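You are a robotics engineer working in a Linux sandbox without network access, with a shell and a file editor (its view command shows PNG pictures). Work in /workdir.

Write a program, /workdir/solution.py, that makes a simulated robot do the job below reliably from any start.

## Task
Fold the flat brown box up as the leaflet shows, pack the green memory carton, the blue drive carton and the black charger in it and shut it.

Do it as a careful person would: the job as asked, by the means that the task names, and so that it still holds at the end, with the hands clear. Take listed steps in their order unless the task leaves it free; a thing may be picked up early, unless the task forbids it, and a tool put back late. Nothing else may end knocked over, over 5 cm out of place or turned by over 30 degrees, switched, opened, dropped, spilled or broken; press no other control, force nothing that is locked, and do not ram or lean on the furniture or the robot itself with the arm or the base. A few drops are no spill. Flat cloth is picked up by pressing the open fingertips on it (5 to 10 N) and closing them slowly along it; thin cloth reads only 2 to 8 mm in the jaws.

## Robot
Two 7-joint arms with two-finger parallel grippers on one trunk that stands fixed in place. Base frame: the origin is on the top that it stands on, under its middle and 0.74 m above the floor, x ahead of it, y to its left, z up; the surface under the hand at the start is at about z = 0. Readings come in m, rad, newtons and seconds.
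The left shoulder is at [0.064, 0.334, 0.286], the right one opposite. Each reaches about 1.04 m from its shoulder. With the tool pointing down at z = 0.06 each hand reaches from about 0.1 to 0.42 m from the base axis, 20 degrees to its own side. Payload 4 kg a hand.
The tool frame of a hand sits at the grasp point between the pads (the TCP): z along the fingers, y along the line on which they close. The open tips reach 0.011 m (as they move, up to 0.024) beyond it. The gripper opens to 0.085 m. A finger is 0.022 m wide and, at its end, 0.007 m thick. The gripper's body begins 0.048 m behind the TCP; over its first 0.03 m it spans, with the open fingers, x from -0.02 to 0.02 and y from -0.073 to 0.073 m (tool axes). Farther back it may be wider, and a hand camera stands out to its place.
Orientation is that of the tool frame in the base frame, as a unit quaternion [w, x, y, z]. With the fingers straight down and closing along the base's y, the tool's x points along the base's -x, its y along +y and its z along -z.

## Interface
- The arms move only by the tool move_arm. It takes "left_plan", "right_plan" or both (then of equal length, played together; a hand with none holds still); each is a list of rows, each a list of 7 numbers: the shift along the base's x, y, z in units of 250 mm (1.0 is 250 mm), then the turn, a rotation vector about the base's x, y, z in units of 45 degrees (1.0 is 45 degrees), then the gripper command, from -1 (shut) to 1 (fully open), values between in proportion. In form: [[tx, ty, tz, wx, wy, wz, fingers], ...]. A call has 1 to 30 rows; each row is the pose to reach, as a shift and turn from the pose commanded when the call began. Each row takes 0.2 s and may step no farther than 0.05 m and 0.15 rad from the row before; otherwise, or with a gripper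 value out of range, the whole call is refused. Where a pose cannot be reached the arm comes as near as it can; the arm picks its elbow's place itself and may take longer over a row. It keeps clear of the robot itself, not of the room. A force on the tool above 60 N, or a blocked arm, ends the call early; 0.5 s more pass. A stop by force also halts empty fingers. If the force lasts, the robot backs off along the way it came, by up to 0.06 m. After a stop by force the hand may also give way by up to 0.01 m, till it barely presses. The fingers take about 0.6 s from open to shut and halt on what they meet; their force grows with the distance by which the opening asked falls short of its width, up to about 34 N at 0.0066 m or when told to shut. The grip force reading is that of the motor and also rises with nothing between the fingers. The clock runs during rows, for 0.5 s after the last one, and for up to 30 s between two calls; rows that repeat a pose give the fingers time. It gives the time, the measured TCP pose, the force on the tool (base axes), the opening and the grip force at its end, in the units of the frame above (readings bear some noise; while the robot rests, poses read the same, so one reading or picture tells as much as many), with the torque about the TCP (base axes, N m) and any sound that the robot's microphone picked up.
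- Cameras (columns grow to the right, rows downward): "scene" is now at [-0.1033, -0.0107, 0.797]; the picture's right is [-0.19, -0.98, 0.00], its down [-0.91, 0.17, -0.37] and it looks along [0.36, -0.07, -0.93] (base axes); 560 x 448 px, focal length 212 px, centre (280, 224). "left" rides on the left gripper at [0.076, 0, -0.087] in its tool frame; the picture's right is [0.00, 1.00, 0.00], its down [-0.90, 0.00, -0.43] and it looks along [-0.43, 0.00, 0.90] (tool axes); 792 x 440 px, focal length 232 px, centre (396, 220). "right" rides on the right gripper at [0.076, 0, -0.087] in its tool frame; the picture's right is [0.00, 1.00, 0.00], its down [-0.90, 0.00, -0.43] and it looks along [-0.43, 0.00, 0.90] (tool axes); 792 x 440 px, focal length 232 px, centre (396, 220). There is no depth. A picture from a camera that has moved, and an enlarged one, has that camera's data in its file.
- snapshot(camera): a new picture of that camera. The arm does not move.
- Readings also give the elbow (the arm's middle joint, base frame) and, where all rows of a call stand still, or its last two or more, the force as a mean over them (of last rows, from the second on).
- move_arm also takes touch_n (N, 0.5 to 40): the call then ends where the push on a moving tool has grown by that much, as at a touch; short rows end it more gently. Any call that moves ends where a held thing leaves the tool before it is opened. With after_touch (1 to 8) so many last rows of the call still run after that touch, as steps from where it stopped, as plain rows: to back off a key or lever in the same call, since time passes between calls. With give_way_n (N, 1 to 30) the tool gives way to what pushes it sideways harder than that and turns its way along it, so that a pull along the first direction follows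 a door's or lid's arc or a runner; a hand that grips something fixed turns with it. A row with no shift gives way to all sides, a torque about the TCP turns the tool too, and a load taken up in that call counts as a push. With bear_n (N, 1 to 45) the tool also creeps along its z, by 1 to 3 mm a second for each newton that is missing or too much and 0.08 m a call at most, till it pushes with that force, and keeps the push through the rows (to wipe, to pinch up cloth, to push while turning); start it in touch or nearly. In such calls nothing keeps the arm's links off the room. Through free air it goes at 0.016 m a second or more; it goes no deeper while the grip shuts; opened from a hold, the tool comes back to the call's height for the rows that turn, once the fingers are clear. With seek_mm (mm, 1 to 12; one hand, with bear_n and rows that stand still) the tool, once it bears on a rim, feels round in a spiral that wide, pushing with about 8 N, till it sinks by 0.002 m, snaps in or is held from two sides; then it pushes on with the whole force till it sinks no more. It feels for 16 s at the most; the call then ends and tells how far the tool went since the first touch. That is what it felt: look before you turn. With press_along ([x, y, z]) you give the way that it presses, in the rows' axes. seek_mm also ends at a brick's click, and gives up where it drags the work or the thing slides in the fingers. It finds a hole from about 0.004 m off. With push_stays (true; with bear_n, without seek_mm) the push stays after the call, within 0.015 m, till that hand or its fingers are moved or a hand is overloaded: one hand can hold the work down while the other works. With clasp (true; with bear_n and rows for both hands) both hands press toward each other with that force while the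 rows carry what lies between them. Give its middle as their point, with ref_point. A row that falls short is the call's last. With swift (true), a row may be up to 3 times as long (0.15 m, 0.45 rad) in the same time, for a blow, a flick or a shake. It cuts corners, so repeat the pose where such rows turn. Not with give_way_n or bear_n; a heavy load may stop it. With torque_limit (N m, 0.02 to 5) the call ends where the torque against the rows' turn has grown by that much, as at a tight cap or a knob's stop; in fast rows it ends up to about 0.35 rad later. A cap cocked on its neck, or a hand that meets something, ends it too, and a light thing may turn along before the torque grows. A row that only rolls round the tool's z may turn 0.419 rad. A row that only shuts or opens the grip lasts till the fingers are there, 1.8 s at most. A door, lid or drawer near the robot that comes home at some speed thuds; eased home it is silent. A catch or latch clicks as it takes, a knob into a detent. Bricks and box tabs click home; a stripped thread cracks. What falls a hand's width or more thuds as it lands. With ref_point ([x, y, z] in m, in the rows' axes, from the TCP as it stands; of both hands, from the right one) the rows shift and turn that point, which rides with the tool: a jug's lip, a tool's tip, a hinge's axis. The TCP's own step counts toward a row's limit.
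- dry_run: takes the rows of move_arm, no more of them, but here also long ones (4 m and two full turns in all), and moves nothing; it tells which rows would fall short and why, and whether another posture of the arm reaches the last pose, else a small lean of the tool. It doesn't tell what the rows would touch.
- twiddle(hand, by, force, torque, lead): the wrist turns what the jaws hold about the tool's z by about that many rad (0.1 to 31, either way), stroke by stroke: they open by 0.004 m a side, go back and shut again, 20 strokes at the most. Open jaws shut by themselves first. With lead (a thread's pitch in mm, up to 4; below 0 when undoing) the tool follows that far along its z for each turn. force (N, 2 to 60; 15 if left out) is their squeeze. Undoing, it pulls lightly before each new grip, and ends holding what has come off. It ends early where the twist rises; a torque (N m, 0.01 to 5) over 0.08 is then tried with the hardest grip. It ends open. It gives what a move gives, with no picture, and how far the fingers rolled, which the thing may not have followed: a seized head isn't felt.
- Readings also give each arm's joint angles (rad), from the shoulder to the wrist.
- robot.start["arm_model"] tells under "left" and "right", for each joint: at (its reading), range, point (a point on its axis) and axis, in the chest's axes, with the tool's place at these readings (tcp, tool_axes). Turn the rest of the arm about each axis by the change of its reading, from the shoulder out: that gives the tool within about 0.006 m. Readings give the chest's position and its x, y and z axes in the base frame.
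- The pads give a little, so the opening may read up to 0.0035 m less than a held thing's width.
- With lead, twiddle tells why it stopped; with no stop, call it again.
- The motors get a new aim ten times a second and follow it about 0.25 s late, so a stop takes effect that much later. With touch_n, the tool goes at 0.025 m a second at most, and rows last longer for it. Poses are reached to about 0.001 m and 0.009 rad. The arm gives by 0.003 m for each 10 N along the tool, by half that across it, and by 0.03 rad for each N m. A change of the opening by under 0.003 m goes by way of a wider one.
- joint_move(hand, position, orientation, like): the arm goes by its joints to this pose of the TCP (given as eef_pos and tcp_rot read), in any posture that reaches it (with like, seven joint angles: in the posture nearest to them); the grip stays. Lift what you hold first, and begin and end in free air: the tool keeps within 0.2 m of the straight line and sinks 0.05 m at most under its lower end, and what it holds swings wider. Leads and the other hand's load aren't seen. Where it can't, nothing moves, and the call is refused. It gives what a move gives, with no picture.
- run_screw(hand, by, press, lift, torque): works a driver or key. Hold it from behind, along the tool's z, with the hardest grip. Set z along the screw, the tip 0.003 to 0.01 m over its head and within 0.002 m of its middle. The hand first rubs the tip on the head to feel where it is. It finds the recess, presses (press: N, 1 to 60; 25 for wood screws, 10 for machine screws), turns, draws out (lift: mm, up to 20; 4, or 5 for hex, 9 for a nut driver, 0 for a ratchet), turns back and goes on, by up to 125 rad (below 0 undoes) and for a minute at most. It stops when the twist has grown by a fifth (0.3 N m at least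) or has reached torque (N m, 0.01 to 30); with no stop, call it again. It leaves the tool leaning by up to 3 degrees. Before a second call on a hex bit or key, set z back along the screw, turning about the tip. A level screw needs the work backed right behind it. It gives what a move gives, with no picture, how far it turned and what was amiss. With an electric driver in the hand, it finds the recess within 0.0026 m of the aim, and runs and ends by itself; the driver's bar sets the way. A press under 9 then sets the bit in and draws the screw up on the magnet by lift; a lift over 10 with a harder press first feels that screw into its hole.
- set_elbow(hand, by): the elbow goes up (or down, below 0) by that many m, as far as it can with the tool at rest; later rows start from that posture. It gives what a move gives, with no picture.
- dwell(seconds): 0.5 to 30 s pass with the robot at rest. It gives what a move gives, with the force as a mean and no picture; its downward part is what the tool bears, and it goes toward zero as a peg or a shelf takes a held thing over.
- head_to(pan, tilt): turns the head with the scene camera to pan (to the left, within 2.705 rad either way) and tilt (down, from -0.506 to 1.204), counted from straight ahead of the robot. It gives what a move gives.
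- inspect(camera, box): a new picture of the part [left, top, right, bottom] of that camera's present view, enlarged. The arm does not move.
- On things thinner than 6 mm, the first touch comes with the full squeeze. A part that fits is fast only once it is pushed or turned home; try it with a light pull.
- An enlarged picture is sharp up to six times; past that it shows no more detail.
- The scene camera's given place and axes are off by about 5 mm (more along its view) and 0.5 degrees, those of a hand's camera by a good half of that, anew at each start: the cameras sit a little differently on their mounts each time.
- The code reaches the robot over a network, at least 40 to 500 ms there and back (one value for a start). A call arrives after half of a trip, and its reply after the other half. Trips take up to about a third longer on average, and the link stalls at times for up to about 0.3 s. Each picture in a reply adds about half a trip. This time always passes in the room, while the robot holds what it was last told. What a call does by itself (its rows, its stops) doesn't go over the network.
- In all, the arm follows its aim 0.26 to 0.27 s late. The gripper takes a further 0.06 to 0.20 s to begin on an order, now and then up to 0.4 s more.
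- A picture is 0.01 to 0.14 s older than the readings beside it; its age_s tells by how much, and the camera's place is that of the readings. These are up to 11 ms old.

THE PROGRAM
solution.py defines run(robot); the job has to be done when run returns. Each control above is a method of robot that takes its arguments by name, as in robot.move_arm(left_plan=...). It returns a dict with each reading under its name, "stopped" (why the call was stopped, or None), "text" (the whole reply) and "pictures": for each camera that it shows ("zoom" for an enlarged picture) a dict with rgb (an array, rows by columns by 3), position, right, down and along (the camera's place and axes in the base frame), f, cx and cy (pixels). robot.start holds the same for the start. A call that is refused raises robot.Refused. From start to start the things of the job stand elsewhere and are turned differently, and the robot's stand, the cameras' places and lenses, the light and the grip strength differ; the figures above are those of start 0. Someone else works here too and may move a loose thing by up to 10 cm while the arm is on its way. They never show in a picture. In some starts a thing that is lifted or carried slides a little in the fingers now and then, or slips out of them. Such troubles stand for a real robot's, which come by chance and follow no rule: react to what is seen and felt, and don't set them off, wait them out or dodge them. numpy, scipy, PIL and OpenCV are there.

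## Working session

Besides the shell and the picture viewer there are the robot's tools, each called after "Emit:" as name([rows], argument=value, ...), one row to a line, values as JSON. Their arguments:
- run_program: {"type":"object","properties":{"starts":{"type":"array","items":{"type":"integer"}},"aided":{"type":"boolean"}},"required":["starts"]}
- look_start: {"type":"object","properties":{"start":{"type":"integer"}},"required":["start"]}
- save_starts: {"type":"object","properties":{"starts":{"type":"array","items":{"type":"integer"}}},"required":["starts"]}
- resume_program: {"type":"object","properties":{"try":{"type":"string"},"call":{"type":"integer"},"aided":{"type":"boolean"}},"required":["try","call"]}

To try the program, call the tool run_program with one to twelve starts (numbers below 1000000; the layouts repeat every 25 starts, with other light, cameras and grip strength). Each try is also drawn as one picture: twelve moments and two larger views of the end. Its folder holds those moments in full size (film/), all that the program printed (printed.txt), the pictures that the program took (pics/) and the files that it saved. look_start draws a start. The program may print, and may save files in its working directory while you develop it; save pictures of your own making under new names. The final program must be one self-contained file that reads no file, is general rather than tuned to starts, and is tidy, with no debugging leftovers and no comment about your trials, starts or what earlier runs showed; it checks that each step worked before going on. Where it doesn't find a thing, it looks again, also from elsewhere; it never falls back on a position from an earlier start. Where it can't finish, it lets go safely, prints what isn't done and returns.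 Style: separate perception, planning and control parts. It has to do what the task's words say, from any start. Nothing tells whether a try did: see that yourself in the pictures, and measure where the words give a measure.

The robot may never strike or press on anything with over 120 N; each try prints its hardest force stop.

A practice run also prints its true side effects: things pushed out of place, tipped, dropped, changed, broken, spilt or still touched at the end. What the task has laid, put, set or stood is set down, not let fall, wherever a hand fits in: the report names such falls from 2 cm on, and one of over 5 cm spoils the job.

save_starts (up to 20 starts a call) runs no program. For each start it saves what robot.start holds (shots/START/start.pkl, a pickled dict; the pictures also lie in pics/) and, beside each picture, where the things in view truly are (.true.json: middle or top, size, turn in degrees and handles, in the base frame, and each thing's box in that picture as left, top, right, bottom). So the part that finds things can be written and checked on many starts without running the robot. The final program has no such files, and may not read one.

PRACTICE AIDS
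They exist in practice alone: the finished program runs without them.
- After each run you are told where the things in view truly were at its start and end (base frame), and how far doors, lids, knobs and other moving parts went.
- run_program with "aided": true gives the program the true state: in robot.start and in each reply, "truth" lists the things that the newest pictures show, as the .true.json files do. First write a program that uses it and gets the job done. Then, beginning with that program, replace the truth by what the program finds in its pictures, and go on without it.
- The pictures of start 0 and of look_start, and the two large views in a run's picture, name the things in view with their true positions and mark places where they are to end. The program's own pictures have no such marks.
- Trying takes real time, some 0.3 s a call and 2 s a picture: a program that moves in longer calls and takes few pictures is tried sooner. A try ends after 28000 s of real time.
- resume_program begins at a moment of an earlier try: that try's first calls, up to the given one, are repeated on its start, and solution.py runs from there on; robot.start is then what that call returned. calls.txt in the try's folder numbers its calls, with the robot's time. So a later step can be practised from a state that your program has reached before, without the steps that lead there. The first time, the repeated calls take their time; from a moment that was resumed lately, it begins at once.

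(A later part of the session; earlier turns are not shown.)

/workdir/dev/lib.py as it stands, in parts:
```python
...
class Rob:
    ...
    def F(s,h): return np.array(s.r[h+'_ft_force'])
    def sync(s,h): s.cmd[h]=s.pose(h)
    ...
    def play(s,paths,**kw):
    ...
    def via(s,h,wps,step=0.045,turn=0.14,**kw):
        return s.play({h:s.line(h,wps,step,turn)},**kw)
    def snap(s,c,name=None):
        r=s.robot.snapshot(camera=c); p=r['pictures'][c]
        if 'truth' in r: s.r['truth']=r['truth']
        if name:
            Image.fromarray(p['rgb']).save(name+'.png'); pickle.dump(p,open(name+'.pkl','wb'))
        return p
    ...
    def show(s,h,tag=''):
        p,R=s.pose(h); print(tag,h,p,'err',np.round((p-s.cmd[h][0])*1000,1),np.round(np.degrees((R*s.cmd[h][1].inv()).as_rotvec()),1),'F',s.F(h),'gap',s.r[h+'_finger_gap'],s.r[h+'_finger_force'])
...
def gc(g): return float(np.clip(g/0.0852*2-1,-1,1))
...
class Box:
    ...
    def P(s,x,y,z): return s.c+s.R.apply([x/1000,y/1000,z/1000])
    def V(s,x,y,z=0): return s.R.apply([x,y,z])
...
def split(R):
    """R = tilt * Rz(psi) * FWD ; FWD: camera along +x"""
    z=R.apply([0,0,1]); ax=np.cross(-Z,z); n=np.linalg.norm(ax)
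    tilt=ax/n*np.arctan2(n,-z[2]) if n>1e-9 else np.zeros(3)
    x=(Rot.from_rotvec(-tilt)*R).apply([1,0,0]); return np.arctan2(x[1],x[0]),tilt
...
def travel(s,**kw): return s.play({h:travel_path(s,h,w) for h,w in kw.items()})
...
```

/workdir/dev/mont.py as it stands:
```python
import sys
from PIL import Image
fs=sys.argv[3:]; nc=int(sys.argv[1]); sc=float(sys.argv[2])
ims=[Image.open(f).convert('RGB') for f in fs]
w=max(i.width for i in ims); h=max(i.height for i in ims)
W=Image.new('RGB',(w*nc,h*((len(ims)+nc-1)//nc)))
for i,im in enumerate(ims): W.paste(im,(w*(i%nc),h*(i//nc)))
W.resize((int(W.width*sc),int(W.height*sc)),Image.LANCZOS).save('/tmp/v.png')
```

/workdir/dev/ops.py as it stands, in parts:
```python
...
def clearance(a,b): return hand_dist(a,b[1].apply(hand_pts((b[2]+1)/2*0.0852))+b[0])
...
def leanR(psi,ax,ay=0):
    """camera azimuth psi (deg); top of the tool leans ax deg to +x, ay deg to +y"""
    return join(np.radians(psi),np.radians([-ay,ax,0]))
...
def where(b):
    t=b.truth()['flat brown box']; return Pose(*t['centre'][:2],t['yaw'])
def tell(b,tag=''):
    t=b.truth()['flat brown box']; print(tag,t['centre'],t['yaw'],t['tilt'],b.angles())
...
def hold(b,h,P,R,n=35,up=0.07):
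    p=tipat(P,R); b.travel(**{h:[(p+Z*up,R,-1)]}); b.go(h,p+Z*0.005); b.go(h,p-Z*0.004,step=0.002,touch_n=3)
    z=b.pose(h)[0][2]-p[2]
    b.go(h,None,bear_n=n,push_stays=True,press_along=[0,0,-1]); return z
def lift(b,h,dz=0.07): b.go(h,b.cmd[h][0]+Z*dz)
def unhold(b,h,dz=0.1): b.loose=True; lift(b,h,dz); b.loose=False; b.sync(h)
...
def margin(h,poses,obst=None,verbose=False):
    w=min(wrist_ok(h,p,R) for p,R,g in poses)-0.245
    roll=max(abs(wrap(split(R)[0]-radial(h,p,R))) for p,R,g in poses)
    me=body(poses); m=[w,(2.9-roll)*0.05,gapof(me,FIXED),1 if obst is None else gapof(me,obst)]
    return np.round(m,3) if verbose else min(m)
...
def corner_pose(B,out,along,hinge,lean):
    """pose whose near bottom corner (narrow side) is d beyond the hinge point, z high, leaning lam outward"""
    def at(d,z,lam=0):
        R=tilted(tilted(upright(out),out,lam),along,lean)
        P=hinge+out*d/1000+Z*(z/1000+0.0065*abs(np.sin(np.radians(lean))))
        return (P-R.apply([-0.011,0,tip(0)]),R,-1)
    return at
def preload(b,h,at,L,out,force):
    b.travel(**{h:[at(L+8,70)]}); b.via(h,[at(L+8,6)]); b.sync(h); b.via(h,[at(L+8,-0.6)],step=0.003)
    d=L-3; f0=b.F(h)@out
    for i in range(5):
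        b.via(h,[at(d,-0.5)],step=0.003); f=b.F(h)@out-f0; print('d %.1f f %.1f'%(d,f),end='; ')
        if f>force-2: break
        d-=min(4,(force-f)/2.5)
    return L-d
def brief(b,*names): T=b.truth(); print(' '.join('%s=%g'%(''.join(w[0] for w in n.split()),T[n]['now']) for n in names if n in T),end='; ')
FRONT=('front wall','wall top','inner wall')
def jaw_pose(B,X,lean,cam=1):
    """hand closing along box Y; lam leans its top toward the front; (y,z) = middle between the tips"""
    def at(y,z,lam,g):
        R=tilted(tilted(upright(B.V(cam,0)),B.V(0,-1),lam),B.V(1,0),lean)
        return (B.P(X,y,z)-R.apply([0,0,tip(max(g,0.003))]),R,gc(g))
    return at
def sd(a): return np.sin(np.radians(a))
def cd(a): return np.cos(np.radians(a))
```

Emit:
resume_program(try="runs/025_start7", call=98, aided=true)

```text
start 7: the program ran to its end; ended at 287 s after 18 calls; force stops 0; side effects: spares box is still touched; spares box inner is still touched; picture: runs/028_start7/film.png
truly, at the start (base frame, m): flat brown box middle [0.209, 0.06, 0.002], turned 96.0 degrees; green memory carton middle [0.183, -0.207, 0.009], turned -156.0 degrees; flat brown box inside top [0.207, 0.06, 0.003], turned 96.0 degrees; blue drive carton middle [0.061, -0.209, 0.009], turned -80.0 degrees; black charger middle [0.19, 0.451, 0.012], turned -146.0 degrees; flat brown box left front ear middle [0.313, -0.053, 0.002], turned to -0.0 degrees (shut 90.0, open 0.0); flat brown box inner wall middle [0.349, 0.075, 0.002], turned to -0.0 degrees (shut 90.0, open 0.0); flat brown box wall top middle [0.324, 0.072, 0.002], turned to -0.0 degrees (shut 90.0, open 0.0); flat brown box left side middle [0.222, -0.063, 0.002], turned to 0.0 degrees (shut 90.0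, open 0.0); flat brown box front wall middle [0.298, 0.07, 0.002], turned to -0.0 degrees (shut 90.0, open 0.0); flat brown box right front ear middle [0.287, 0.193, 0.002], turned to -0.0 degrees (shut 90.0, open 0.0)
truly, at the end (base frame, m): flat brown box middle [0.241, -0.029, 0.001], turned 2.0 degrees; green memory carton middle [0.125, -0.207, 0.009], turned -168.0 degrees; flat brown box inside top [0.241, -0.028, 0.003], turned 2.0 degrees; blue drive carton middle [0.058, -0.209, 0.009], turned -78.0 degrees; black charger middle [0.19, 0.451, 0.012], turned -146.0 degrees; flat brown box inner wall middle [0.245, -0.166, 0.015], turned to 36.9 degrees (shut 90.0, open 0.0); flat brown box right back ear middle [0.319, 0.038, 0.027], turned to 84.4 degrees (shut 90.0, open 0.0); flat brown box back wall middle [0.239, 0.06, 0.001], turned to 0.2 degrees (shut 90.0, open 0.0); flat brown box wall top middle [0.244, -0.144, 0.001], turned to -0.4 degrees (shut 90.0, open 0.0); flat brown box right side middle [0.346, -0.027, 0.024], turned to 81.9 degrees (shut 90.0, open 0.0); flat brown box front wall middle [0.243, -0.119, 0.001], turned to -0.2 degrees (shut 90.0, open 0.0); flat brown box right front ear middle [0.324, -0.105, 0.027], turned to 59.1 degrees (shut 90.0, open 0.0); flat brown box left back ear middle [0.156, 0.035, 0.03], turned to 83.1 degrees (shut 90.0, open 0.0); flat brown box left side middle [0.133, -0.032, 0.023], turned to 74.4 degrees (shut 90.0, open 0.0); flat brown box left front ear middle [0.163, -0.098, 0.031], turned to 83.1 degrees (shut 90.0, open 0.0); flat brown box lid middle [0.236, 0.144, 0.002], turned to -0.1 degrees (shut 90.0, open 0.0)
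truly, parts that move: flat brown box left front ear turns from 90 (shut) to 0 (open) degrees: -0 at the start, -0 to 83.2 on the way, 83.1 at the end; flat brown box inner wall turns from 90 (shut) to 0 (open) degrees: -0 at the start, -0 to 60.3 on the way, 36.9 at the end; flat brown box wall top turns from 90 (shut) to 0 (open) degrees: -0 at the start, -1.5 to 15.8 on the way, -0.4 at the end; flat brown box left side turns from 90 (shut) to 0 (open) degrees: 0 at the start, 0 to 74.4 on the way, 74.4 at the end; flat brown box front wall turns from 90 (shut) to 0 (open) degrees: -0 at the start, -0.3 to 2.7 on the way, -0.2 at the end; flat brown box right front ear turns from 90 (shut) to 0 (open) degrees: -0 at the start, -0 to 59.1 on the way, 59.1 at the end; flat brown box lid flap turns from 90 (shut) to 0 (open) degrees: -0 at the start, -0 to -0 on the way, -0 at the end; flat brown box right lid wing turns from 90 (shut) to 0 (open) degrees: 0 at the start, 0 to 0 on the way, 0 at the end
d 46.8 f 11.5; fw=2.7 wt=6.6 iw=6.4; [  2.  -14.8   3. ]
fw=-0.1 wt=15.8 iw=23; [  2.1 -16.2   8.4]
fw=-0.3 wt=9.1 iw=57.7; [  1.8 -12.   16.6]
fw=-0 wt=2.7 iw=30; [0.026 0.111 0.14  1.   ]
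fw=0 wt=-1.5 iw=14.9; [ -1.1 -26.6   6.6]
SHORT right [ 0.2724 -0.1931  0.0477] err [  3.6 -12.5   5.5] [-2.  -0.2 -0.8] F [ -1.7 -34.4  23.6] gap 0.0 20.1
[-0.5   0.76 -0.51  2.42 -0.68  0.36  0.65]  , tilt: [0.155, 1.201]
```

```bash
cd /workdir; cat > solution.py <<'E'
import sys; sys.path.insert(0,'/workdir/dev')
from ops import *
def run(robot):
    b=Rob(robot); b.snap('scene')
    B=where(b); h='right'; X=25
    hold(b,'left',B.P(X,22,3),leanR(0,5,22))
    b.snap('left'); out=B.V(0,-1)
    at=corner_pose(B,out,B.V(1,0),B.P(X,-118.8,0),14)
    pre=preload(b,h,at,42.7,out,7); L=42.7-pre
    for a0,a1 in((3,20),(20,40),(40,65)):
        b.play({h:[at((L+a/30)*cd(a),(L+a/30)*sd(a)-0.5) for a in np.linspace(a0,a1,6)]}); brief(b,*FRONT); print(b.F(h))
    b.r=robot.dwell(seconds=2)
    b.via(h,[at(55,36),at(55,70)],step=0.01); brief(b,*FRONT)
    J=jaw_pose(B,X,14); r=25
    def arc(F,lam,g,back=0): return J(-66.4-52.3*cd(F)-(r+back)*sd(lam),1.5+52.3*sd(F)+(r+back)*cd(lam),lam,g)
    b.travel(right=[arc(0,38,0.042,60)]); b.sync(h); b.via(h,[arc(0,38,0.042)],step=0.015); brief(b,*FRONT); print(b.F(h))
    b.via(h,[arc(0,38,0)]); brief(b,*FRONT); b.show(h)
    for a0,a1 in((0,30),(30,60),(60,85),(85,97)):
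        b.play({h:[arc(a,38*(1-a/85),0) for a in np.linspace(a0,a1,6)]}); brief(b,*FRONT,'right front ear','right side','left side'); print(b.F(h))
    b.snap('left','a'); b.r=robot.dwell(seconds=6)
    b.play({h:[arc(a,min(90-a,25),0) for a in np.linspace(95,55,8)]}); print(b.F(h))
    b.via(h,[arc(55,25,0.03)]); b.via(h,[arc(55,25,0.03,50)]); tell(b); b.snap('left','b')
E
```

```text
(no output)
```

Emit:
resume_program(try="runs/025_start7", call=98, aided=true)

```text
start 7: the program ran to its end; ended at 307 s after 28 calls; force stops 0; side effects: spares box is still touched; picture: runs/029_start7/film.png
truly, at the start (base frame, m): flat brown box middle [0.209, 0.06, 0.002], turned 96.0 degrees; green memory carton middle [0.183, -0.207, 0.009], turned -156.0 degrees; flat brown box inside top [0.207, 0.06, 0.003], turned 96.0 degrees; blue drive carton middle [0.061, -0.209, 0.009], turned -80.0 degrees; black charger middle [0.19, 0.451, 0.012], turned -146.0 degrees; flat brown box left front ear middle [0.313, -0.053, 0.002], turned to -0.0 degrees (shut 90.0, open 0.0); flat brown box inner wall middle [0.349, 0.075, 0.002], turned to -0.0 degrees (shut 90.0, open 0.0); flat brown box wall top middle [0.324, 0.072, 0.002], turned to -0.0 degrees (shut 90.0, open 0.0); flat brown box left side middle [0.222, -0.063, 0.002], turned to 0.0 degrees (shut 90.0, open 0.0); flat brown box front wall middle [0.298, 0.07, 0.002], turned to -0.0 degrees (shut 90.0, open 0.0); flat brown box right front ear middle [0.287, 0.193, 0.002], turned to -0.0 degrees (shut 90.0, open 0.0)
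truly, at the end (base frame, m): flat brown box middle [0.241, -0.037, 0.001], turned 0.0 degrees; green memory carton middle [0.125, -0.207, 0.009], turned -168.0 degrees; flat brown box inside top [0.241, -0.035, 0.003], turned 0.0 degrees; blue drive carton middle [0.058, -0.209, 0.009], turned -78.0 degrees; black charger middle [0.19, 0.451, 0.012], turned -146.0 degrees; flat brown box back wall middle [0.24, 0.052, 0.002], turned to 0.2 degrees (shut 90.0, open 0.0); flat brown box right back ear middle [0.325, 0.03, 0.03], turned to 84.4 degrees (shut 90.0, open 0.0); flat brown box right side middle [0.349, -0.036, 0.023], turned to 72.7 degrees (shut 90.0, open 0.0); flat brown box inner wall middle [0.242, -0.153, 0.052], turned to 4.8 degrees (shut 90.0, open 0.0); flat brown box wall top middle [0.242, -0.143, 0.029], turned to 28.8 degrees (shut 90.0, open 0.0); flat brown box left back ear middle [0.157, 0.029, 0.03], turned to 83.1 degrees (shut 90.0, open 0.0); flat brown box right front ear middle [0.323, -0.106, 0.031], turned to 75.8 degrees (shut 90.0, open 0.0); flat brown box front wall middle [0.242, -0.123, 0.014], turned to 32.7 degrees (shut 90.0, open 0.0); flat brown box left side middle [0.134, -0.038, 0.023], turned to 74.4 degrees (shut 90.0, open 0.0); flat brown box left front ear middle [0.161, -0.104, 0.031], turned to 83.1 degrees (shut 90.0, open 0.0); flat brown box lid middle [0.24, 0.136, 0.002], turned to -0.1 degrees (shut 90.0, open 0.0)
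truly, parts that move: flat brown box left front ear turns from 90 (shut) to 0 (open) degrees: -0 at the start, -0 to 83.2 on the way, 83.1 at the end; flat brown box inner wall turns from 90 (shut) to 0 (open) degrees: -0 at the start, -0 to 16.3 on the way, 4.8 at the end; flat brown box wall top turns from 90 (shut) to 0 (open) degrees: -0 at the start, -0 to 51.9 on the way, 28.8 at the end; flat brown box left side turns from 90 (shut) to 0 (open) degrees: 0 at the start, 0 to 74.4 on the way, 74.4 at the end; flat brown box front wall turns from 90 (shut) to 0 (open) degrees: -0 at the start, -0.3 to 61.3 on the way, 32.7 at the end; flat brown box right front ear turns from 90 (shut) to 0 (open) degrees: -0 at the start, -0 to 78.8 on the way, 75.8 at the end; flat brown box lid flap turns from 90 (shut) to 0 (open) degrees: -0 at the start, -0 to -0 on the way, -0 at the end; flat brown box right lid wing turns from 90 (shut) to 0 (open) degrees: 0 at the start, 0 to 0 on the way, 0 at the end
d 39.7 f 9.7; fw=4 wt=4.5 iw=4; [  0. -12.   1.]
fw=4.1 wt=13.4 iw=12.9; [  0.5 -15.2   4.3]
fw=-0.1 wt=42 iw=16.3; [ 1.1 -9.8  9.2]
fw=0.9 wt=19.3 iw=3.6; fw=-0.1 wt=12.5 iw=1.3; [ -1.2 -17.9   4.9]
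fw=-0.3 wt=24.9 iw=9.6;  right [ 0.2698 -0.199   0.0445] err [ 1.2 -9.9  4.7] [-0.9  0.1  0.8] F [ -1.4 -28.4  18.4] gap 0.0073 27.9
fw=7.7 wt=48 iw=15.1 rfe=59 rs=82 ls=74.4; [ 0.2 -4.8  1.7]
fw=31.3 wt=48.8 iw=13.1 rfe=62.9 rs=75 ls=74.4; [ 0.8 -3.8  1. ]
fw=51.5 wt=50.4 iw=11.7 rfe=74.2 rs=72.7 ls=74.4; [-1.1 -4.1  6.2]
fw=60.9 wt=51.8 iw=11.7 rfe=78.6 rs=72.7 ls=74.4; [-1.5 -3.3  5.3]
[-1.6 -2.5  4.6]
 [0.241, -0.037, 0.001] 0.0 0 bw=0.2 fw=32.7 iw=4.8 lbe=83.1 lfe=83.1 ls=74.4 lid=-0.1 rbe=84.4 rfe=75.8 rs=72.7 wt=28.8
```

```bash
cd /workdir; cat > solution.py <<'E'
import sys; sys.path.insert(0,'/workdir/dev')
from ops import *
def run(robot):
    b=Rob(robot); b.snap('scene')
    B=where(b); h='right'; X=25
    hold(b,'left',B.P(X,22,3),leanR(0,5,22))
    b.snap('left'); out=B.V(0,-1)
    at=corner_pose(B,out,B.V(1,0),B.P(X,-115.3,0),14)
    pre=preload(b,h,at,46.2,out,8); L=46.2-pre
    for a0,a1 in((3,20),(20,40),(40,52)):
        b.play({h:[at(L*cd(a),L*sd(a)-0.5) for a in np.linspace(a0,a1,6)]}); brief(b,*FRONT); print(b.F(h))
    b.r=robot.dwell(seconds=2)
    b.via(h,[at(58,32),at(58,70)],step=0.01); brief(b,*FRONT)
    J=jaw_pose(B,X,14); r=24.5; lam=38
    def arc(F,lam,g,back=0,dy=0): return J(-66.4-48.8*cd(F)-(r+back)*sd(lam)+dy,1.5+48.8*sd(F)+(r+back)*cd(lam),lam,g)
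    g=0.042
    p=arc(0,lam,g,0,-36)
    b.travel(right=[(p[0]+Z*0.06,p[1],p[2])]); b.sync(h); b.via(h,[p],step=0.015); brief(b,*FRONT); print(b.F(h))
    b.via(h,[arc(0,lam,g)],step=0.008); brief(b,*FRONT); print(b.F(h))
    b.via(h,[arc(0,lam,0)]); brief(b,*FRONT); b.show(h)
    for a0,a1 in((0,30),(30,60),(60,85),(85,97)):
        b.play({h:[arc(a,lam*(1-a/85),0) for a in np.linspace(a0,a1,6)]}); brief(b,*FRONT,'right front ear','right side','left side'); print(b.F(h))
    b.snap('left','a'); b.r=robot.dwell(seconds=6)
    b.play({h:[arc(a,min(90-a,25),0) for a in np.linspace(95,55,8)]}); print(b.F(h))
    b.via(h,[arc(55,25,0.03)]); b.via(h,[arc(55,25,0.03,50)]); tell(b); b.snap('left','b')
E
```

```text
(no output)
```

Emit:
resume_program(try="runs/025_start7", call=98, aided=true)

```text
start 7: the program ran to its end; ended at 307 s after 29 calls; force stops 0; side effects: spares box is still touched; picture: runs/030_start7/film.png
truly, at the start (base frame, m): flat brown box middle [0.209, 0.06, 0.002], turned 96.0 degrees; green memory carton middle [0.183, -0.207, 0.009], turned -156.0 degrees; flat brown box inside top [0.207, 0.06, 0.003], turned 96.0 degrees; blue drive carton middle [0.061, -0.209, 0.009], turned -80.0 degrees; black charger middle [0.19, 0.451, 0.012], turned -146.0 degrees; flat brown box left front ear middle [0.313, -0.053, 0.002], turned to -0.0 degrees (shut 90.0, open 0.0); flat brown box inner wall middle [0.349, 0.075, 0.002], turned to -0.0 degrees (shut 90.0, open 0.0); flat brown box wall top middle [0.324, 0.072, 0.002], turned to -0.0 degrees (shut 90.0, open 0.0); flat brown box left side middle [0.222, -0.063, 0.002], turned to 0.0 degrees (shut 90.0, open 0.0); flat brown box front wall middle [0.298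, 0.07, 0.002], turned to -0.0 degrees (shut 90.0, open 0.0); flat brown box right front ear middle [0.287, 0.193, 0.002], turned to -0.0 degrees (shut 90.0, open 0.0)
truly, at the end (base frame, m): flat brown box middle [0.24, -0.043, 0.001], turned 0.0 degrees; green memory carton middle [0.125, -0.207, 0.009], turned -168.0 degrees; flat brown box inside top [0.24, -0.041, 0.003], turned 0.0 degrees; blue drive carton middle [0.058, -0.209, 0.009], turned -78.0 degrees; black charger middle [0.19, 0.451, 0.012], turned -146.0 degrees; flat brown box back wall middle [0.24, 0.046, 0.002], turned to 0.5 degrees (shut 90.0, open 0.0); flat brown box right back ear middle [0.324, 0.023, 0.03], turned to 84.4 degrees (shut 90.0, open 0.0); flat brown box inner wall middle [0.241, -0.15, 0.063], turned to -1.2 degrees (shut 90.0, open 0.0); flat brown box right side middle [0.349, -0.042, 0.023], turned to 72.6 degrees (shut 90.0, open 0.0); flat brown box wall top middle [0.241, -0.139, 0.04], turned to 11.9 degrees (shut 90.0, open 0.0); flat brown box left back ear middle [0.157, 0.023, 0.03], turned to 83.1 degrees (shut 90.0, open 0.0); flat brown box front wall middle [0.241, -0.124, 0.02], turned to 52.4 degrees (shut 90.0, open 0.0); flat brown box right front ear middle [0.323, -0.113, 0.031], turned to 75.8 degrees (shut 90.0, open 0.0); flat brown box left side middle [0.133, -0.044, 0.023], turned to 74.3 degrees (shut 90.0, open 0.0); flat brown box left front ear middle [0.161, -0.11, 0.031], turned to 83.6 degrees (shut 90.0, open 0.0); flat brown box lid middle [0.239, 0.13, 0.002], turned to -0.1 degrees (shut 90.0, open 0.0)
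truly, parts that move: flat brown box left front ear turns from 90 (shut) to 0 (open) degrees: -0 at the start, -0 to 100.4 on the way, 83.6 at the end; flat brown box inner wall turns from 90 (shut) to 0 (open) degrees: -0 at the start, -6.3 to 14.8 on the way, -1.2 at the end; flat brown box wall top turns from 90 (shut) to 0 (open) degrees: -0 at the start, -0 to 34.9 on the way, 11.9 at the end; flat brown box left side turns from 90 (shut) to 0 (open) degrees: 0 at the start, 0 to 74.4 on the way, 74.3 at the end; flat brown box front wall turns from 90 (shut) to 0 (open) degrees: -0 at the start, -0.1 to 93 on the way, 52.4 at the end; flat brown box right front ear turns from 90 (shut) to 0 (open) degrees: -0 at the start, -0 to 99.3 on the way, 75.8 at the end; flat brown box lid flap turns from 90 (shut) to 0 (open) degrees: -0 at the start, -0 to -0 on the way, -0 at the end; flat brown box right lid wing turns from 90 (shut) to 0 (open) degrees: 0 at the start, 0 to 0 on the way, 0 at the end
d 43.2 f 10.8; fw=4.2 wt=5.4 iw=5; [  1.7 -14.    1.8]
fw=3.4 wt=16.2 iw=14.7; [  2.5 -15.2   4.9]
fw=-0.1 wt=34.5 iw=14.8; [  1.5 -12.1   6.1]
fw=0.4 wt=14.8 iw=0.1; fw=0.4 wt=14.8 iw=0.1; [ 0.7  0.  -0.2]
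fw=3.1 wt=20.4 iw=3.2; [ 0.5 -1.8 -1. ]
fw=6.4 wt=30.9 iw=13;  right [ 0.2674 -0.1822  0.0403] err [-1.2  3.1  0.9] [ 0.3 -0.2  0.8] F [-1.2  4.7  0.2] gap 0.0058 26.9
fw=34.6 wt=23.6 iw=6.2 rfe=64.9 rs=74.3 ls=74.4; [-0.6  6.4 -7.8]
fw=58.5 wt=16.5 iw=1.4 rfe=77.5 rs=72.6 ls=74.4; [ -1.9   2.7 -11.8]
fw=81.8 wt=10.1 iw=-3.8 rfe=86.7 rs=72.6 ls=74.4; [ -2.3  -3.8 -11.2]
fw=92.5 wt=7.5 iw=-6.1 rfe=97.3 rs=72.6 ls=74.3; [ -1.2  -6.2 -10.4]
[ -0.7   6.  -12.1]
 [0.24, -0.043, 0.001] 0.0 0 bw=0.5 fw=52.4 iw=-1.2 lbe=83.1 lfe=83.6 ls=74.3 lid=-0.1 rbe=84.4 rfe=75.8 rs=72.6 wt=11.9
```

```bash
cd /workdir; cp solution.py dev/exp_front4.py; tail -1 runs/030_start7/calls.txt; cat >> dev/ops.py <<'E'
def roll_pose(B,X,lean,cam=1):
    J=jaw_pose(B,X,lean,cam)
    def at(y,z,lam,g,gcmd=None):
        p,R,_=J(y+g*500*cd(lam),z+g*500*sd(lam),lam,g); return (p,R,gc(g if gcmd is None else gcmd))
    return at
def sounds(b):
    t=b.r['text']; i=t.find('sound'); return t[i:i+60].split('\n')[0] if i>=0 else ''
E
cat > solution.py <<'E'
import sys; sys.path.insert(0,'/workdir/dev')
from ops import *
ALL=FRONT+('right front ear','right side','left front ear','left side')
def run(robot):
    b=Rob(robot); unhold(b,'left',0.05); b.snap('scene')
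    B=where(b); h='right'; X=0
    hold(b,'left',B.P(25,25,3),leanR(90,5,25),up=0.05)
    b.snap('left')
    O=roll_pose(B,X,14); g=0.04
    def wall(F,r=36): return -66.4-r*cd(F)-1.5*sd(F),1.5+r*sd(F)-1.5*cd(F)
    p=O(-170,29,45,g); print('clear',clearance(O(-68,36,0,g),(*b.cmd['left'],-1)),margin(h,[p,O(-68,36,45,g),O(-68,12,0,g)],None,True))
    b.travel(right=[(p[0]+Z*0.07,p[1],p[2])]); b.via(h,[p]); b.sync(h)
    for w in ((-120,29,45,g),(*wall(55),45,g),(*wall(75),45,g),(*wall(93),45,g),(-66.5,36,25,g),(-66.5,36,10,g),(-66.5,36,0,g),(-66.5,27,0,g),(-66.5,27,0,0.032,g),(-66.5,27,0,0.032),(-66.5,17,0,0.024,0.032),(-66.5,17,0,0.024),(-67,11,0,0.012,0.024),(-67,11,0,0.012,0)):
        b.via(h,[O(*w)],step=0.006,turn=0.07); print(np.round(w,3)[:4],end=' '); brief(b,*ALL); print(b.F(h),b.r['right_finger_gap'],sounds(b))
        if w[2]==10: b.snap('left','a')
    b.r=robot.dwell(seconds=2); brief(b,*ALL)
    b.via(h,[O(-67,11,0,0.012,0.03)]); lift(b,h); tell(b); b.snap('left','b')
E
```

```text
127 307.2 s snapshot
```

Emit:
resume_program(try="runs/030_start7", call=127, aided=true)

```text
start 7: the program ran to its end; ended at 361 s after 28 calls; force stops 0; side effects: spares box is still touched; spares box inner is still touched; picture: runs/031_start7/film.png
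truly, at the start (base frame, m): flat brown box middle [0.209, 0.06, 0.002], turned 96.0 degrees; green memory carton middle [0.183, -0.207, 0.009], turned -156.0 degrees; flat brown box inside top [0.207, 0.06, 0.003], turned 96.0 degrees; blue drive carton middle [0.061, -0.209, 0.009], turned -80.0 degrees; black charger middle [0.19, 0.451, 0.012], turned -146.0 degrees; flat brown box left front ear middle [0.313, -0.053, 0.002], turned to -0.0 degrees (shut 90.0, open 0.0); flat brown box inner wall middle [0.349, 0.075, 0.002], turned to -0.0 degrees (shut 90.0, open 0.0); flat brown box wall top middle [0.324, 0.072, 0.002], turned to -0.0 degrees (shut 90.0, open 0.0); flat brown box left side middle [0.222, -0.063, 0.002], turned to 0.0 degrees (shut 90.0, open 0.0); flat brown box front wall middle [0.298, 0.07, 0.002], turned to -0.0 degrees (shut 90.0, open 0.0); flat brown box right front ear middle [0.287, 0.193, 0.002], turned to -0.0 degrees (shut 90.0, open 0.0)
truly, at the end (base frame, m): flat brown box middle [0.241, -0.042, 0.001], turned 0.0 degrees; green memory carton middle [0.125, -0.207, 0.009], turned -168.0 degrees; flat brown box inside top [0.241, -0.04, 0.003], turned 0.0 degrees; blue drive carton middle [0.058, -0.209, 0.009], turned -78.0 degrees; black charger middle [0.19, 0.451, 0.012], turned -146.0 degrees; flat brown box inner wall middle [0.241, -0.116, 0.051], turned to 9.1 degrees (shut 90.0, open 0.0); flat brown box wall top middle [0.241, -0.137, 0.037], turned to 90.1 degrees (shut 90.0, open 0.0); flat brown box right back ear middle [0.32, 0.024, 0.027], turned to 84.3 degrees (shut 90.0, open 0.0); flat brown box front wall middle [0.241, -0.124, 0.018], turned to 46.7 degrees (shut 90.0, open 0.0); flat brown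 box back wall middle [0.24, 0.047, 0.002], turned to 0.4 degrees (shut 90.0, open 0.0); flat brown box right side middle [0.346, -0.041, 0.024], turned to 81.4 degrees (shut 90.0, open 0.0); flat brown box right front ear middle [0.318, -0.11, 0.028], turned to 79.0 degrees (shut 90.0, open 0.0); flat brown box left front ear middle [0.164, -0.109, 0.028], turned to 83.6 degrees (shut 90.0, open 0.0); flat brown box left back ear middle [0.16, 0.024, 0.027], turned to 83.1 degrees (shut 90.0, open 0.0); flat brown box left side middle [0.136, -0.043, 0.024], turned to 81.1 degrees (shut 90.0, open 0.0); flat brown box lid middle [0.239, 0.131, 0.002], turned to -0.4 degrees (shut 90.0, open 0.0)
truly, parts that move: flat brown box left front ear turns from 90 (shut) to 0 (open) degrees: -0 at the start, -0 to 131.5 on the way, 83.6 at the end; flat brown box inner wall turns from 90 (shut) to 0 (open) degrees: -0 at the start, -6.4 to 14.9 on the way, 9.1 at the end; flat brown box wall top turns from 90 (shut) to 0 (open) degrees: -0 at the start, -0 to 90.1 on the way, 90.1 at the end; flat brown box left side turns from 90 (shut) to 0 (open) degrees: 0 at the start, 0 to 83.2 on the way, 81.1 at the end; flat brown box front wall turns from 90 (shut) to 0 (open) degrees: -0 at the start, -0.1 to 101.3 on the way, 46.7 at the end; flat brown box right front ear turns from 90 (shut) to 0 (open) degrees: -0 at the start, -0 to 131.7 on the way, 79 at the end; flat brown box lid flap turns from 90 (shut) to 0 (open) degrees: -0 at the start, -0 to -0 on the way, -0 at the end; flat brown box right lid wing turns from 90 (shut) to 0 (open) degrees: 0 at the start, 0 to 0 on the way, 0 at the end
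clear -0.005239200284484921 [-0.003  0.108  0.103  1.   ]
[-120.     29.     45.      0.04] fw=67.6 wt=15.5 iw=0.5 rfe=81.3 rs=72.5 lfe=83.5 ls=74.3; [-0.2 -0.1  0.4] 0.0398 
[-88.277  30.129  45.      0.04 ] fw=93.8 wt=18.4 iw=0.7 rfe=102.1 rs=72.6 lfe=103.5 ls=74.3; [ 1.7 -2.8  0.5] 0.0403 
[-77.166  35.885  45.      0.04 ] fw=94.6 wt=18.8 iw=1 rfe=105.1 rs=72.6 lfe=106.9 ls=74.3; [ 2.  -2.1  1.1] 0.0414 
[-66.014  37.529  45.      0.04 ] fw=95.4 wt=22.6 iw=3.2 rfe=107.8 rs=72.6 lfe=110.9 ls=73.8; [ 1.  -3.9  0.1] 0.0428 
[-66.5   36.    25.     0.04] fw=96.1 wt=31.3 iw=7.4 rfe=111.2 rs=72 lfe=113.4 ls=72.8; [-1.8 -2.3  3.7] 0.0446 
[-66.5   36.    10.     0.04] fw=98 wt=34.5 iw=9.1 rfe=119.1 rs=70.7 lfe=121.2 ls=71.5; [-0.4 -3.6  4. ] 0.0452 
[-66.5   36.     0.     0.04] fw=101.1 wt=40.9 iw=10 rfe=131.6 rs=69.1 lfe=131.5 ls=69; [-2.8 -2.6  5.2] 0.0459 
[-66.5   27.     0.     0.04] fw=101.3 wt=47.6 iw=10.4 rfe=131.7 rs=68.5 lfe=131.3 ls=68.7; [-0.7 -1.5  6.3] 0.0459 
[-66.5    27.      0.      0.032] fw=100.4 wt=47.3 iw=10.1 rfe=128.8 rs=68.3 lfe=128.8 ls=68.3; [-1.2  0.5  5.7] 0.0463 
[-66.5    27.      0.      0.032] fw=96.2 wt=51.3 iw=11.2 rfe=123.7 rs=69.4 lfe=123.9 ls=69.2; [ 0.4 -1.3  8.3] 0.0424 
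[-66.5    17.      0.      0.024] fw=90.7 wt=63.9 iw=11.8 rfe=118.8 rs=76.7 lfe=120.4 ls=75.9; [-2.3  0.5 14.1] 0.0445 
[-66.5    17.      0.      0.024] fw=89.9 wt=65.4 iw=11.8 rfe=118.6 rs=77.1 lfe=120.2 ls=76.3; [-1.7 -1.3 14.1] 0.0445 
[-67.     11.      0.      0.012] fw=82.2 wt=78.5 iw=11.8 rfe=107.8 rs=83.2 lfe=111.7 ls=82.4; [-2.5  2.  11.1] 0.0458 
[-67.     11.      0.      0.012] fw=81.7 wt=80.2 iw=11.2 rfe=107.5 rs=83.7 lfe=111.6 ls=83; [-1.4  1.4 10.1] 0.0463 
fw=81.5 wt=80.9 iw=10.8 rfe=107.4 rs=83.9 lfe=111.5 ls=83.2; STOP in row 2 (right hand): the held thing left the tool; the commanded pose is now the measured one
 [0.241, -0.042, 0.001] 0.0 0 bw=0.4 fw=46.6 iw=9.1 lbe=83.1 lfe=83.6 ls=81.1 lid=-0.4 rbe=84.3 rfe=79.1 rs=81.6 wt=89.6
```

```bash
cd /workdir; python dev/mont.py 2 1.0 runs/031_start7/a.png runs/031_start7/b.png runs/030_start7/a.png runs/030_start7/b.png
```

```text
(no output)
```

View /tmp/v.png

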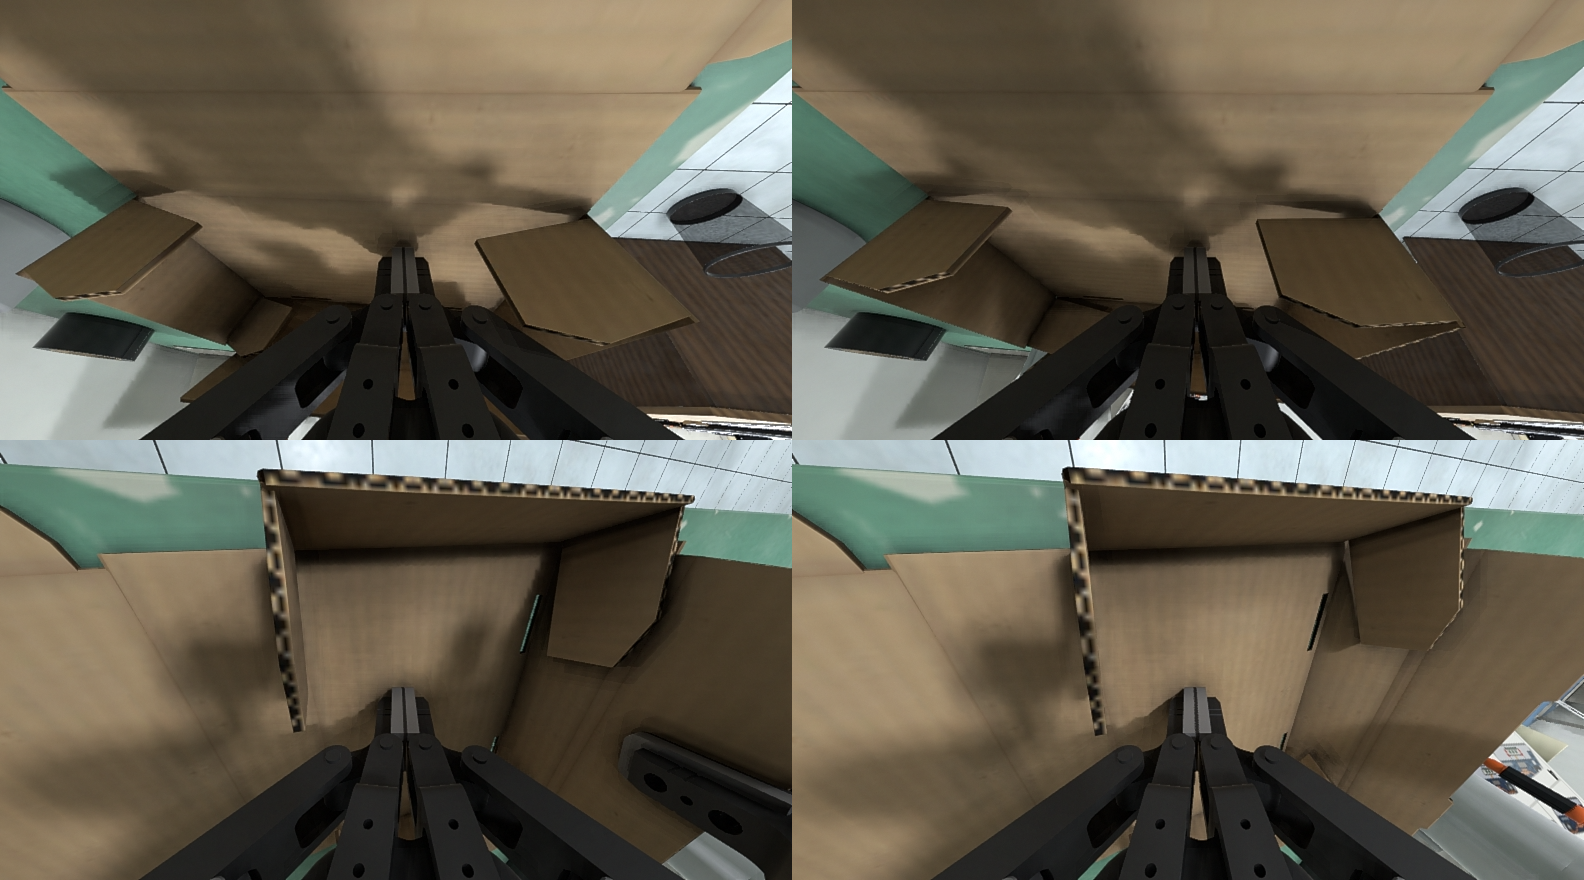

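```bash
cd /workdir
cat > solution.py <<'E'
import sys; sys.path.insert(0,'/workdir/dev')
from ops import *
ALL=FRONT+('right front ear','right side','left front ear','left side')
def run(robot):
    b=Rob(robot); unhold(b,'left',0.05); b.snap('scene')
    B=where(b); h='right'; X=0
    hold(b,'left',B.P(35,28,3),leanR(90,8,28),up=0.05)
    b.snap('left')
    J=jaw_pose(B,X,17); lam=22
    def C(y,z): return J(y-6.5*cd(lam),z-6.5*sd(lam),lam,0)
    def over(a,r=29): return C(-61+r*sd(a)-1.5*cd(a),47+r*cd(a)+1.5*sd(a))
    b.travel(right=[C(-150,110)]); b.via(h,[C(-145,66)]); b.sync(h); b.via(h,[C(-90,72)],step=0.01)
    print('clear',clearance(over(100),(*b.cmd['left'],-1)))
    for a in (0,30,60,80,100,115):
        b.via(h,[over(a)],step=0.006); print(a,end=' '); brief(b,*ALL); print(b.F(h))
    b.r=robot.dwell(seconds=4)
    b.via(h,[over(60),over(30),C(-100,85),C(-140,100)],step=0.012); brief(b,*ALL); print()
    O=roll_pose(B,X,17); g=0.04
    def wall(F,r=36): return -66.4-r*cd(F)-1.5*sd(F),1.5+r*sd(F)-1.5*cd(F)
    p=O(-140,29,48,g); print('clear',clearance(O(-68,36,0,g),(*b.cmd['left'],-1)),margin(h,[p,O(-68,36,45,g),O(-68,12,0,g)],None,True))
    b.travel(right=[(p[0]+Z*0.04,p[1],p[2])]); b.via(h,[p]); b.sync(h)
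    for w in ((-110,29,48,g),(*wall(55),48,g),(*wall(75),48,g),(*wall(91),48,g),(-67,36,30,g),(-67,36,15,g),(-67,36,5,g),(-67,27,5,g),(-67,27,5,0.032,g),(-67,27,5,0.032),(-67,17,3,0.024,0.032),(-67,17,3,0.024),(-67,11,0,0.012,0.024),(-67,11,0,0.012,0)):
        b.via(h,[O(*w)],step=0.006,turn=0.07); print(np.round(w,3)[:4],end=' '); brief(b,*ALL); print(b.F(h),b.r['right_finger_gap'],sounds(b))
    b.r=robot.dwell(seconds=2); brief(b,*ALL)
    b.via(h,[O(-67,11,0,0.012,0.03)]); lift(b,h); tell(b); b.snap('right','b')
E
```

```text
(no output)
```

Emit:
resume_program(try="runs/030_start7", call=127, aided=true)

```text
start 7: the program ran to its end; ended at 326 s after 15 calls; force stops 0; side effects: spares box is still touched; spares box inner is still touched; picture: runs/032_start7/film.png
truly, at the start (base frame, m): flat brown box middle [0.209, 0.06, 0.002], turned 96.0 degrees; green memory carton middle [0.183, -0.207, 0.009], turned -156.0 degrees; flat brown box inside top [0.207, 0.06, 0.003], turned 96.0 degrees; blue drive carton middle [0.061, -0.209, 0.009], turned -80.0 degrees; black charger middle [0.19, 0.451, 0.012], turned -146.0 degrees; flat brown box left front ear middle [0.313, -0.053, 0.002], turned to -0.0 degrees (shut 90.0, open 0.0); flat brown box inner wall middle [0.349, 0.075, 0.002], turned to -0.0 degrees (shut 90.0, open 0.0); flat brown box wall top middle [0.324, 0.072, 0.002], turned to -0.0 degrees (shut 90.0, open 0.0); flat brown box left side middle [0.222, -0.063, 0.002], turned to 0.0 degrees (shut 90.0, open 0.0); flat brown box front wall middle [0.298, 0.07, 0.002], turned to -0.0 degrees (shut 90.0, open 0.0); flat brown box right front ear middle [0.287, 0.193, 0.002], turned to -0.0 degrees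 (shut 90.0, open 0.0)
truly, at the end (base frame, m): flat brown box middle [0.24, -0.041, 0.001], turned 1.0 degrees; green memory carton middle [0.125, -0.207, 0.009], turned -168.0 degrees; flat brown box inside top [0.24, -0.04, 0.003], turned 1.0 degrees; blue drive carton middle [0.058, -0.209, 0.009], turned -78.0 degrees; black charger middle [0.19, 0.451, 0.012], turned -146.0 degrees; flat brown box inner wall middle [0.241, -0.075, 0.055], turned to 10.6 degrees (shut 90.0, open 0.0); flat brown box wall top middle [0.241, -0.099, 0.048], turned to 56.7 degrees (shut 90.0, open 0.0); flat brown box right back ear middle [0.323, 0.026, 0.03], turned to 81.6 degrees (shut 90.0, open 0.0); flat brown box front wall middle [0.241, -0.105, 0.024], turned to 97.6 degrees (shut 90.0, open 0.0); flat brown box back wall middle [0.239, 0.048, 0.001], turned to 0.3 degrees (shut 90.0, open 0.0); flat brown box right side middle [0.348, -0.04, 0.023], turned to 75.0 degrees (shut 90.0, open 0.0); flat brown box right front ear middle [0.326, -0.087, 0.029], turned to 127.3 degrees (shut 90.0, open 0.0); flat brown box left front ear middle [0.156, -0.089, 0.029], turned to 125.8 degrees (shut 90.0, open 0.0); flat brown box left back ear middle [0.157, 0.024, 0.029], turned to 83.1 degrees (shut 90.0, open 0.0); flat brown box left side middle [0.133, -0.042, 0.023], turned to 75.7 degrees (shut 90.0, open 0.0); flat brown box lid middle [0.239, 0.132, 0.002], turned to -0.0 degrees (shut 90.0, open 0.0)
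truly, parts that move: flat brown box left front ear turns from 90 (shut) to 0 (open) degrees: -0 at the start, -0 to 125.8 on the way, 125.8 at the end; flat brown box inner wall turns from 90 (shut) to 0 (open) degrees: -0 at the start, -1.2 to 10.6 on the way, 10.6 at the end; flat brown box wall top turns from 90 (shut) to 0 (open) degrees: -0 at the start, -0 to 56.7 on the way, 56.7 at the end; flat brown box left side turns from 90 (shut) to 0 (open) degrees: 0 at the start, 0 to 75.7 on the way, 75.7 at the end; flat brown box front wall turns from 90 (shut) to 0 (open) degrees: -0 at the start, -0 to 97.6 on the way, 97.6 at the end; flat brown box right front ear turns from 90 (shut) to 0 (open) degrees: -0 at the start, -0 to 127.3 on the way, 127.3 at the end; flat brown box back wall turns from 90 (shut) to 0 (open) degrees: 0.7 at the start, 0 to 0.7 on the way, 0.3 at the end; flat brown box right back ear turns from 90 (shut) to 0 (open) degrees: 84.4 at the start, 81.6 to 84.4 on the way, 81.6 at the end
clear 0.028406887715004846
0 fw=86.3 wt=18.7 iw=2.2 rfe=88.4 rs=72.5 lfe=88.4 ls=74.3; [-0.7 -2.1  0.5]
30 fw=94.5 wt=23.7 iw=4.2 rfe=104.8 rs=72.7 lfe=106.6 ls=74.5; [ 1.  -3.   1.3]
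60 fw=96.3 wt=42.4 iw=10.5 rfe=113.6 rs=72.5 lfe=116.6 ls=73.6; [-0.4 -2.3  6.8]
80 fw=97.5 wt=53 iw=10.6 rfe=124.2 rs=73.5 lfe=122.9 ls=74.5; [ 0.5 -3.9 17.5]
SHORT right [ 0.2478 -0.088   0.0788] err [ 0.4  0.2 16.2] [ 0.5 -0.7  0.1] F [-2.5 -5.3 42.8] gap 0.0 17.7
[ 0.08  0.57 -0.46  2.32 -0.59  0.44  0.03]  , tilt: [0.154, 1.201]
```

```bash
cd /workdir; python - <<'E'
s=open('solution.py').read()
s=s.replace("""    for a in (0,30,60,80,100,115):
        b.via(h,[over(a)],step=0.006); print(a,end=' ');""","""    for a in ((-60,76),(-45,73),(-40,66),(-42,58),(-45,52),(-47,46),(-50,41)):
        b.via(h,[C(*a)],step=0.006); print(a,end=' ');""")
s=s.replace("b.via(h,[over(60),over(30),C(-100,85),C(-140,100)],step=0.012)","b.via(h,[C(-52,62),C(-75,85),C(-110,100),C(-140,100)],step=0.012)")
open('solution.py','w').write(s)
E
```

```text
(no output)
```

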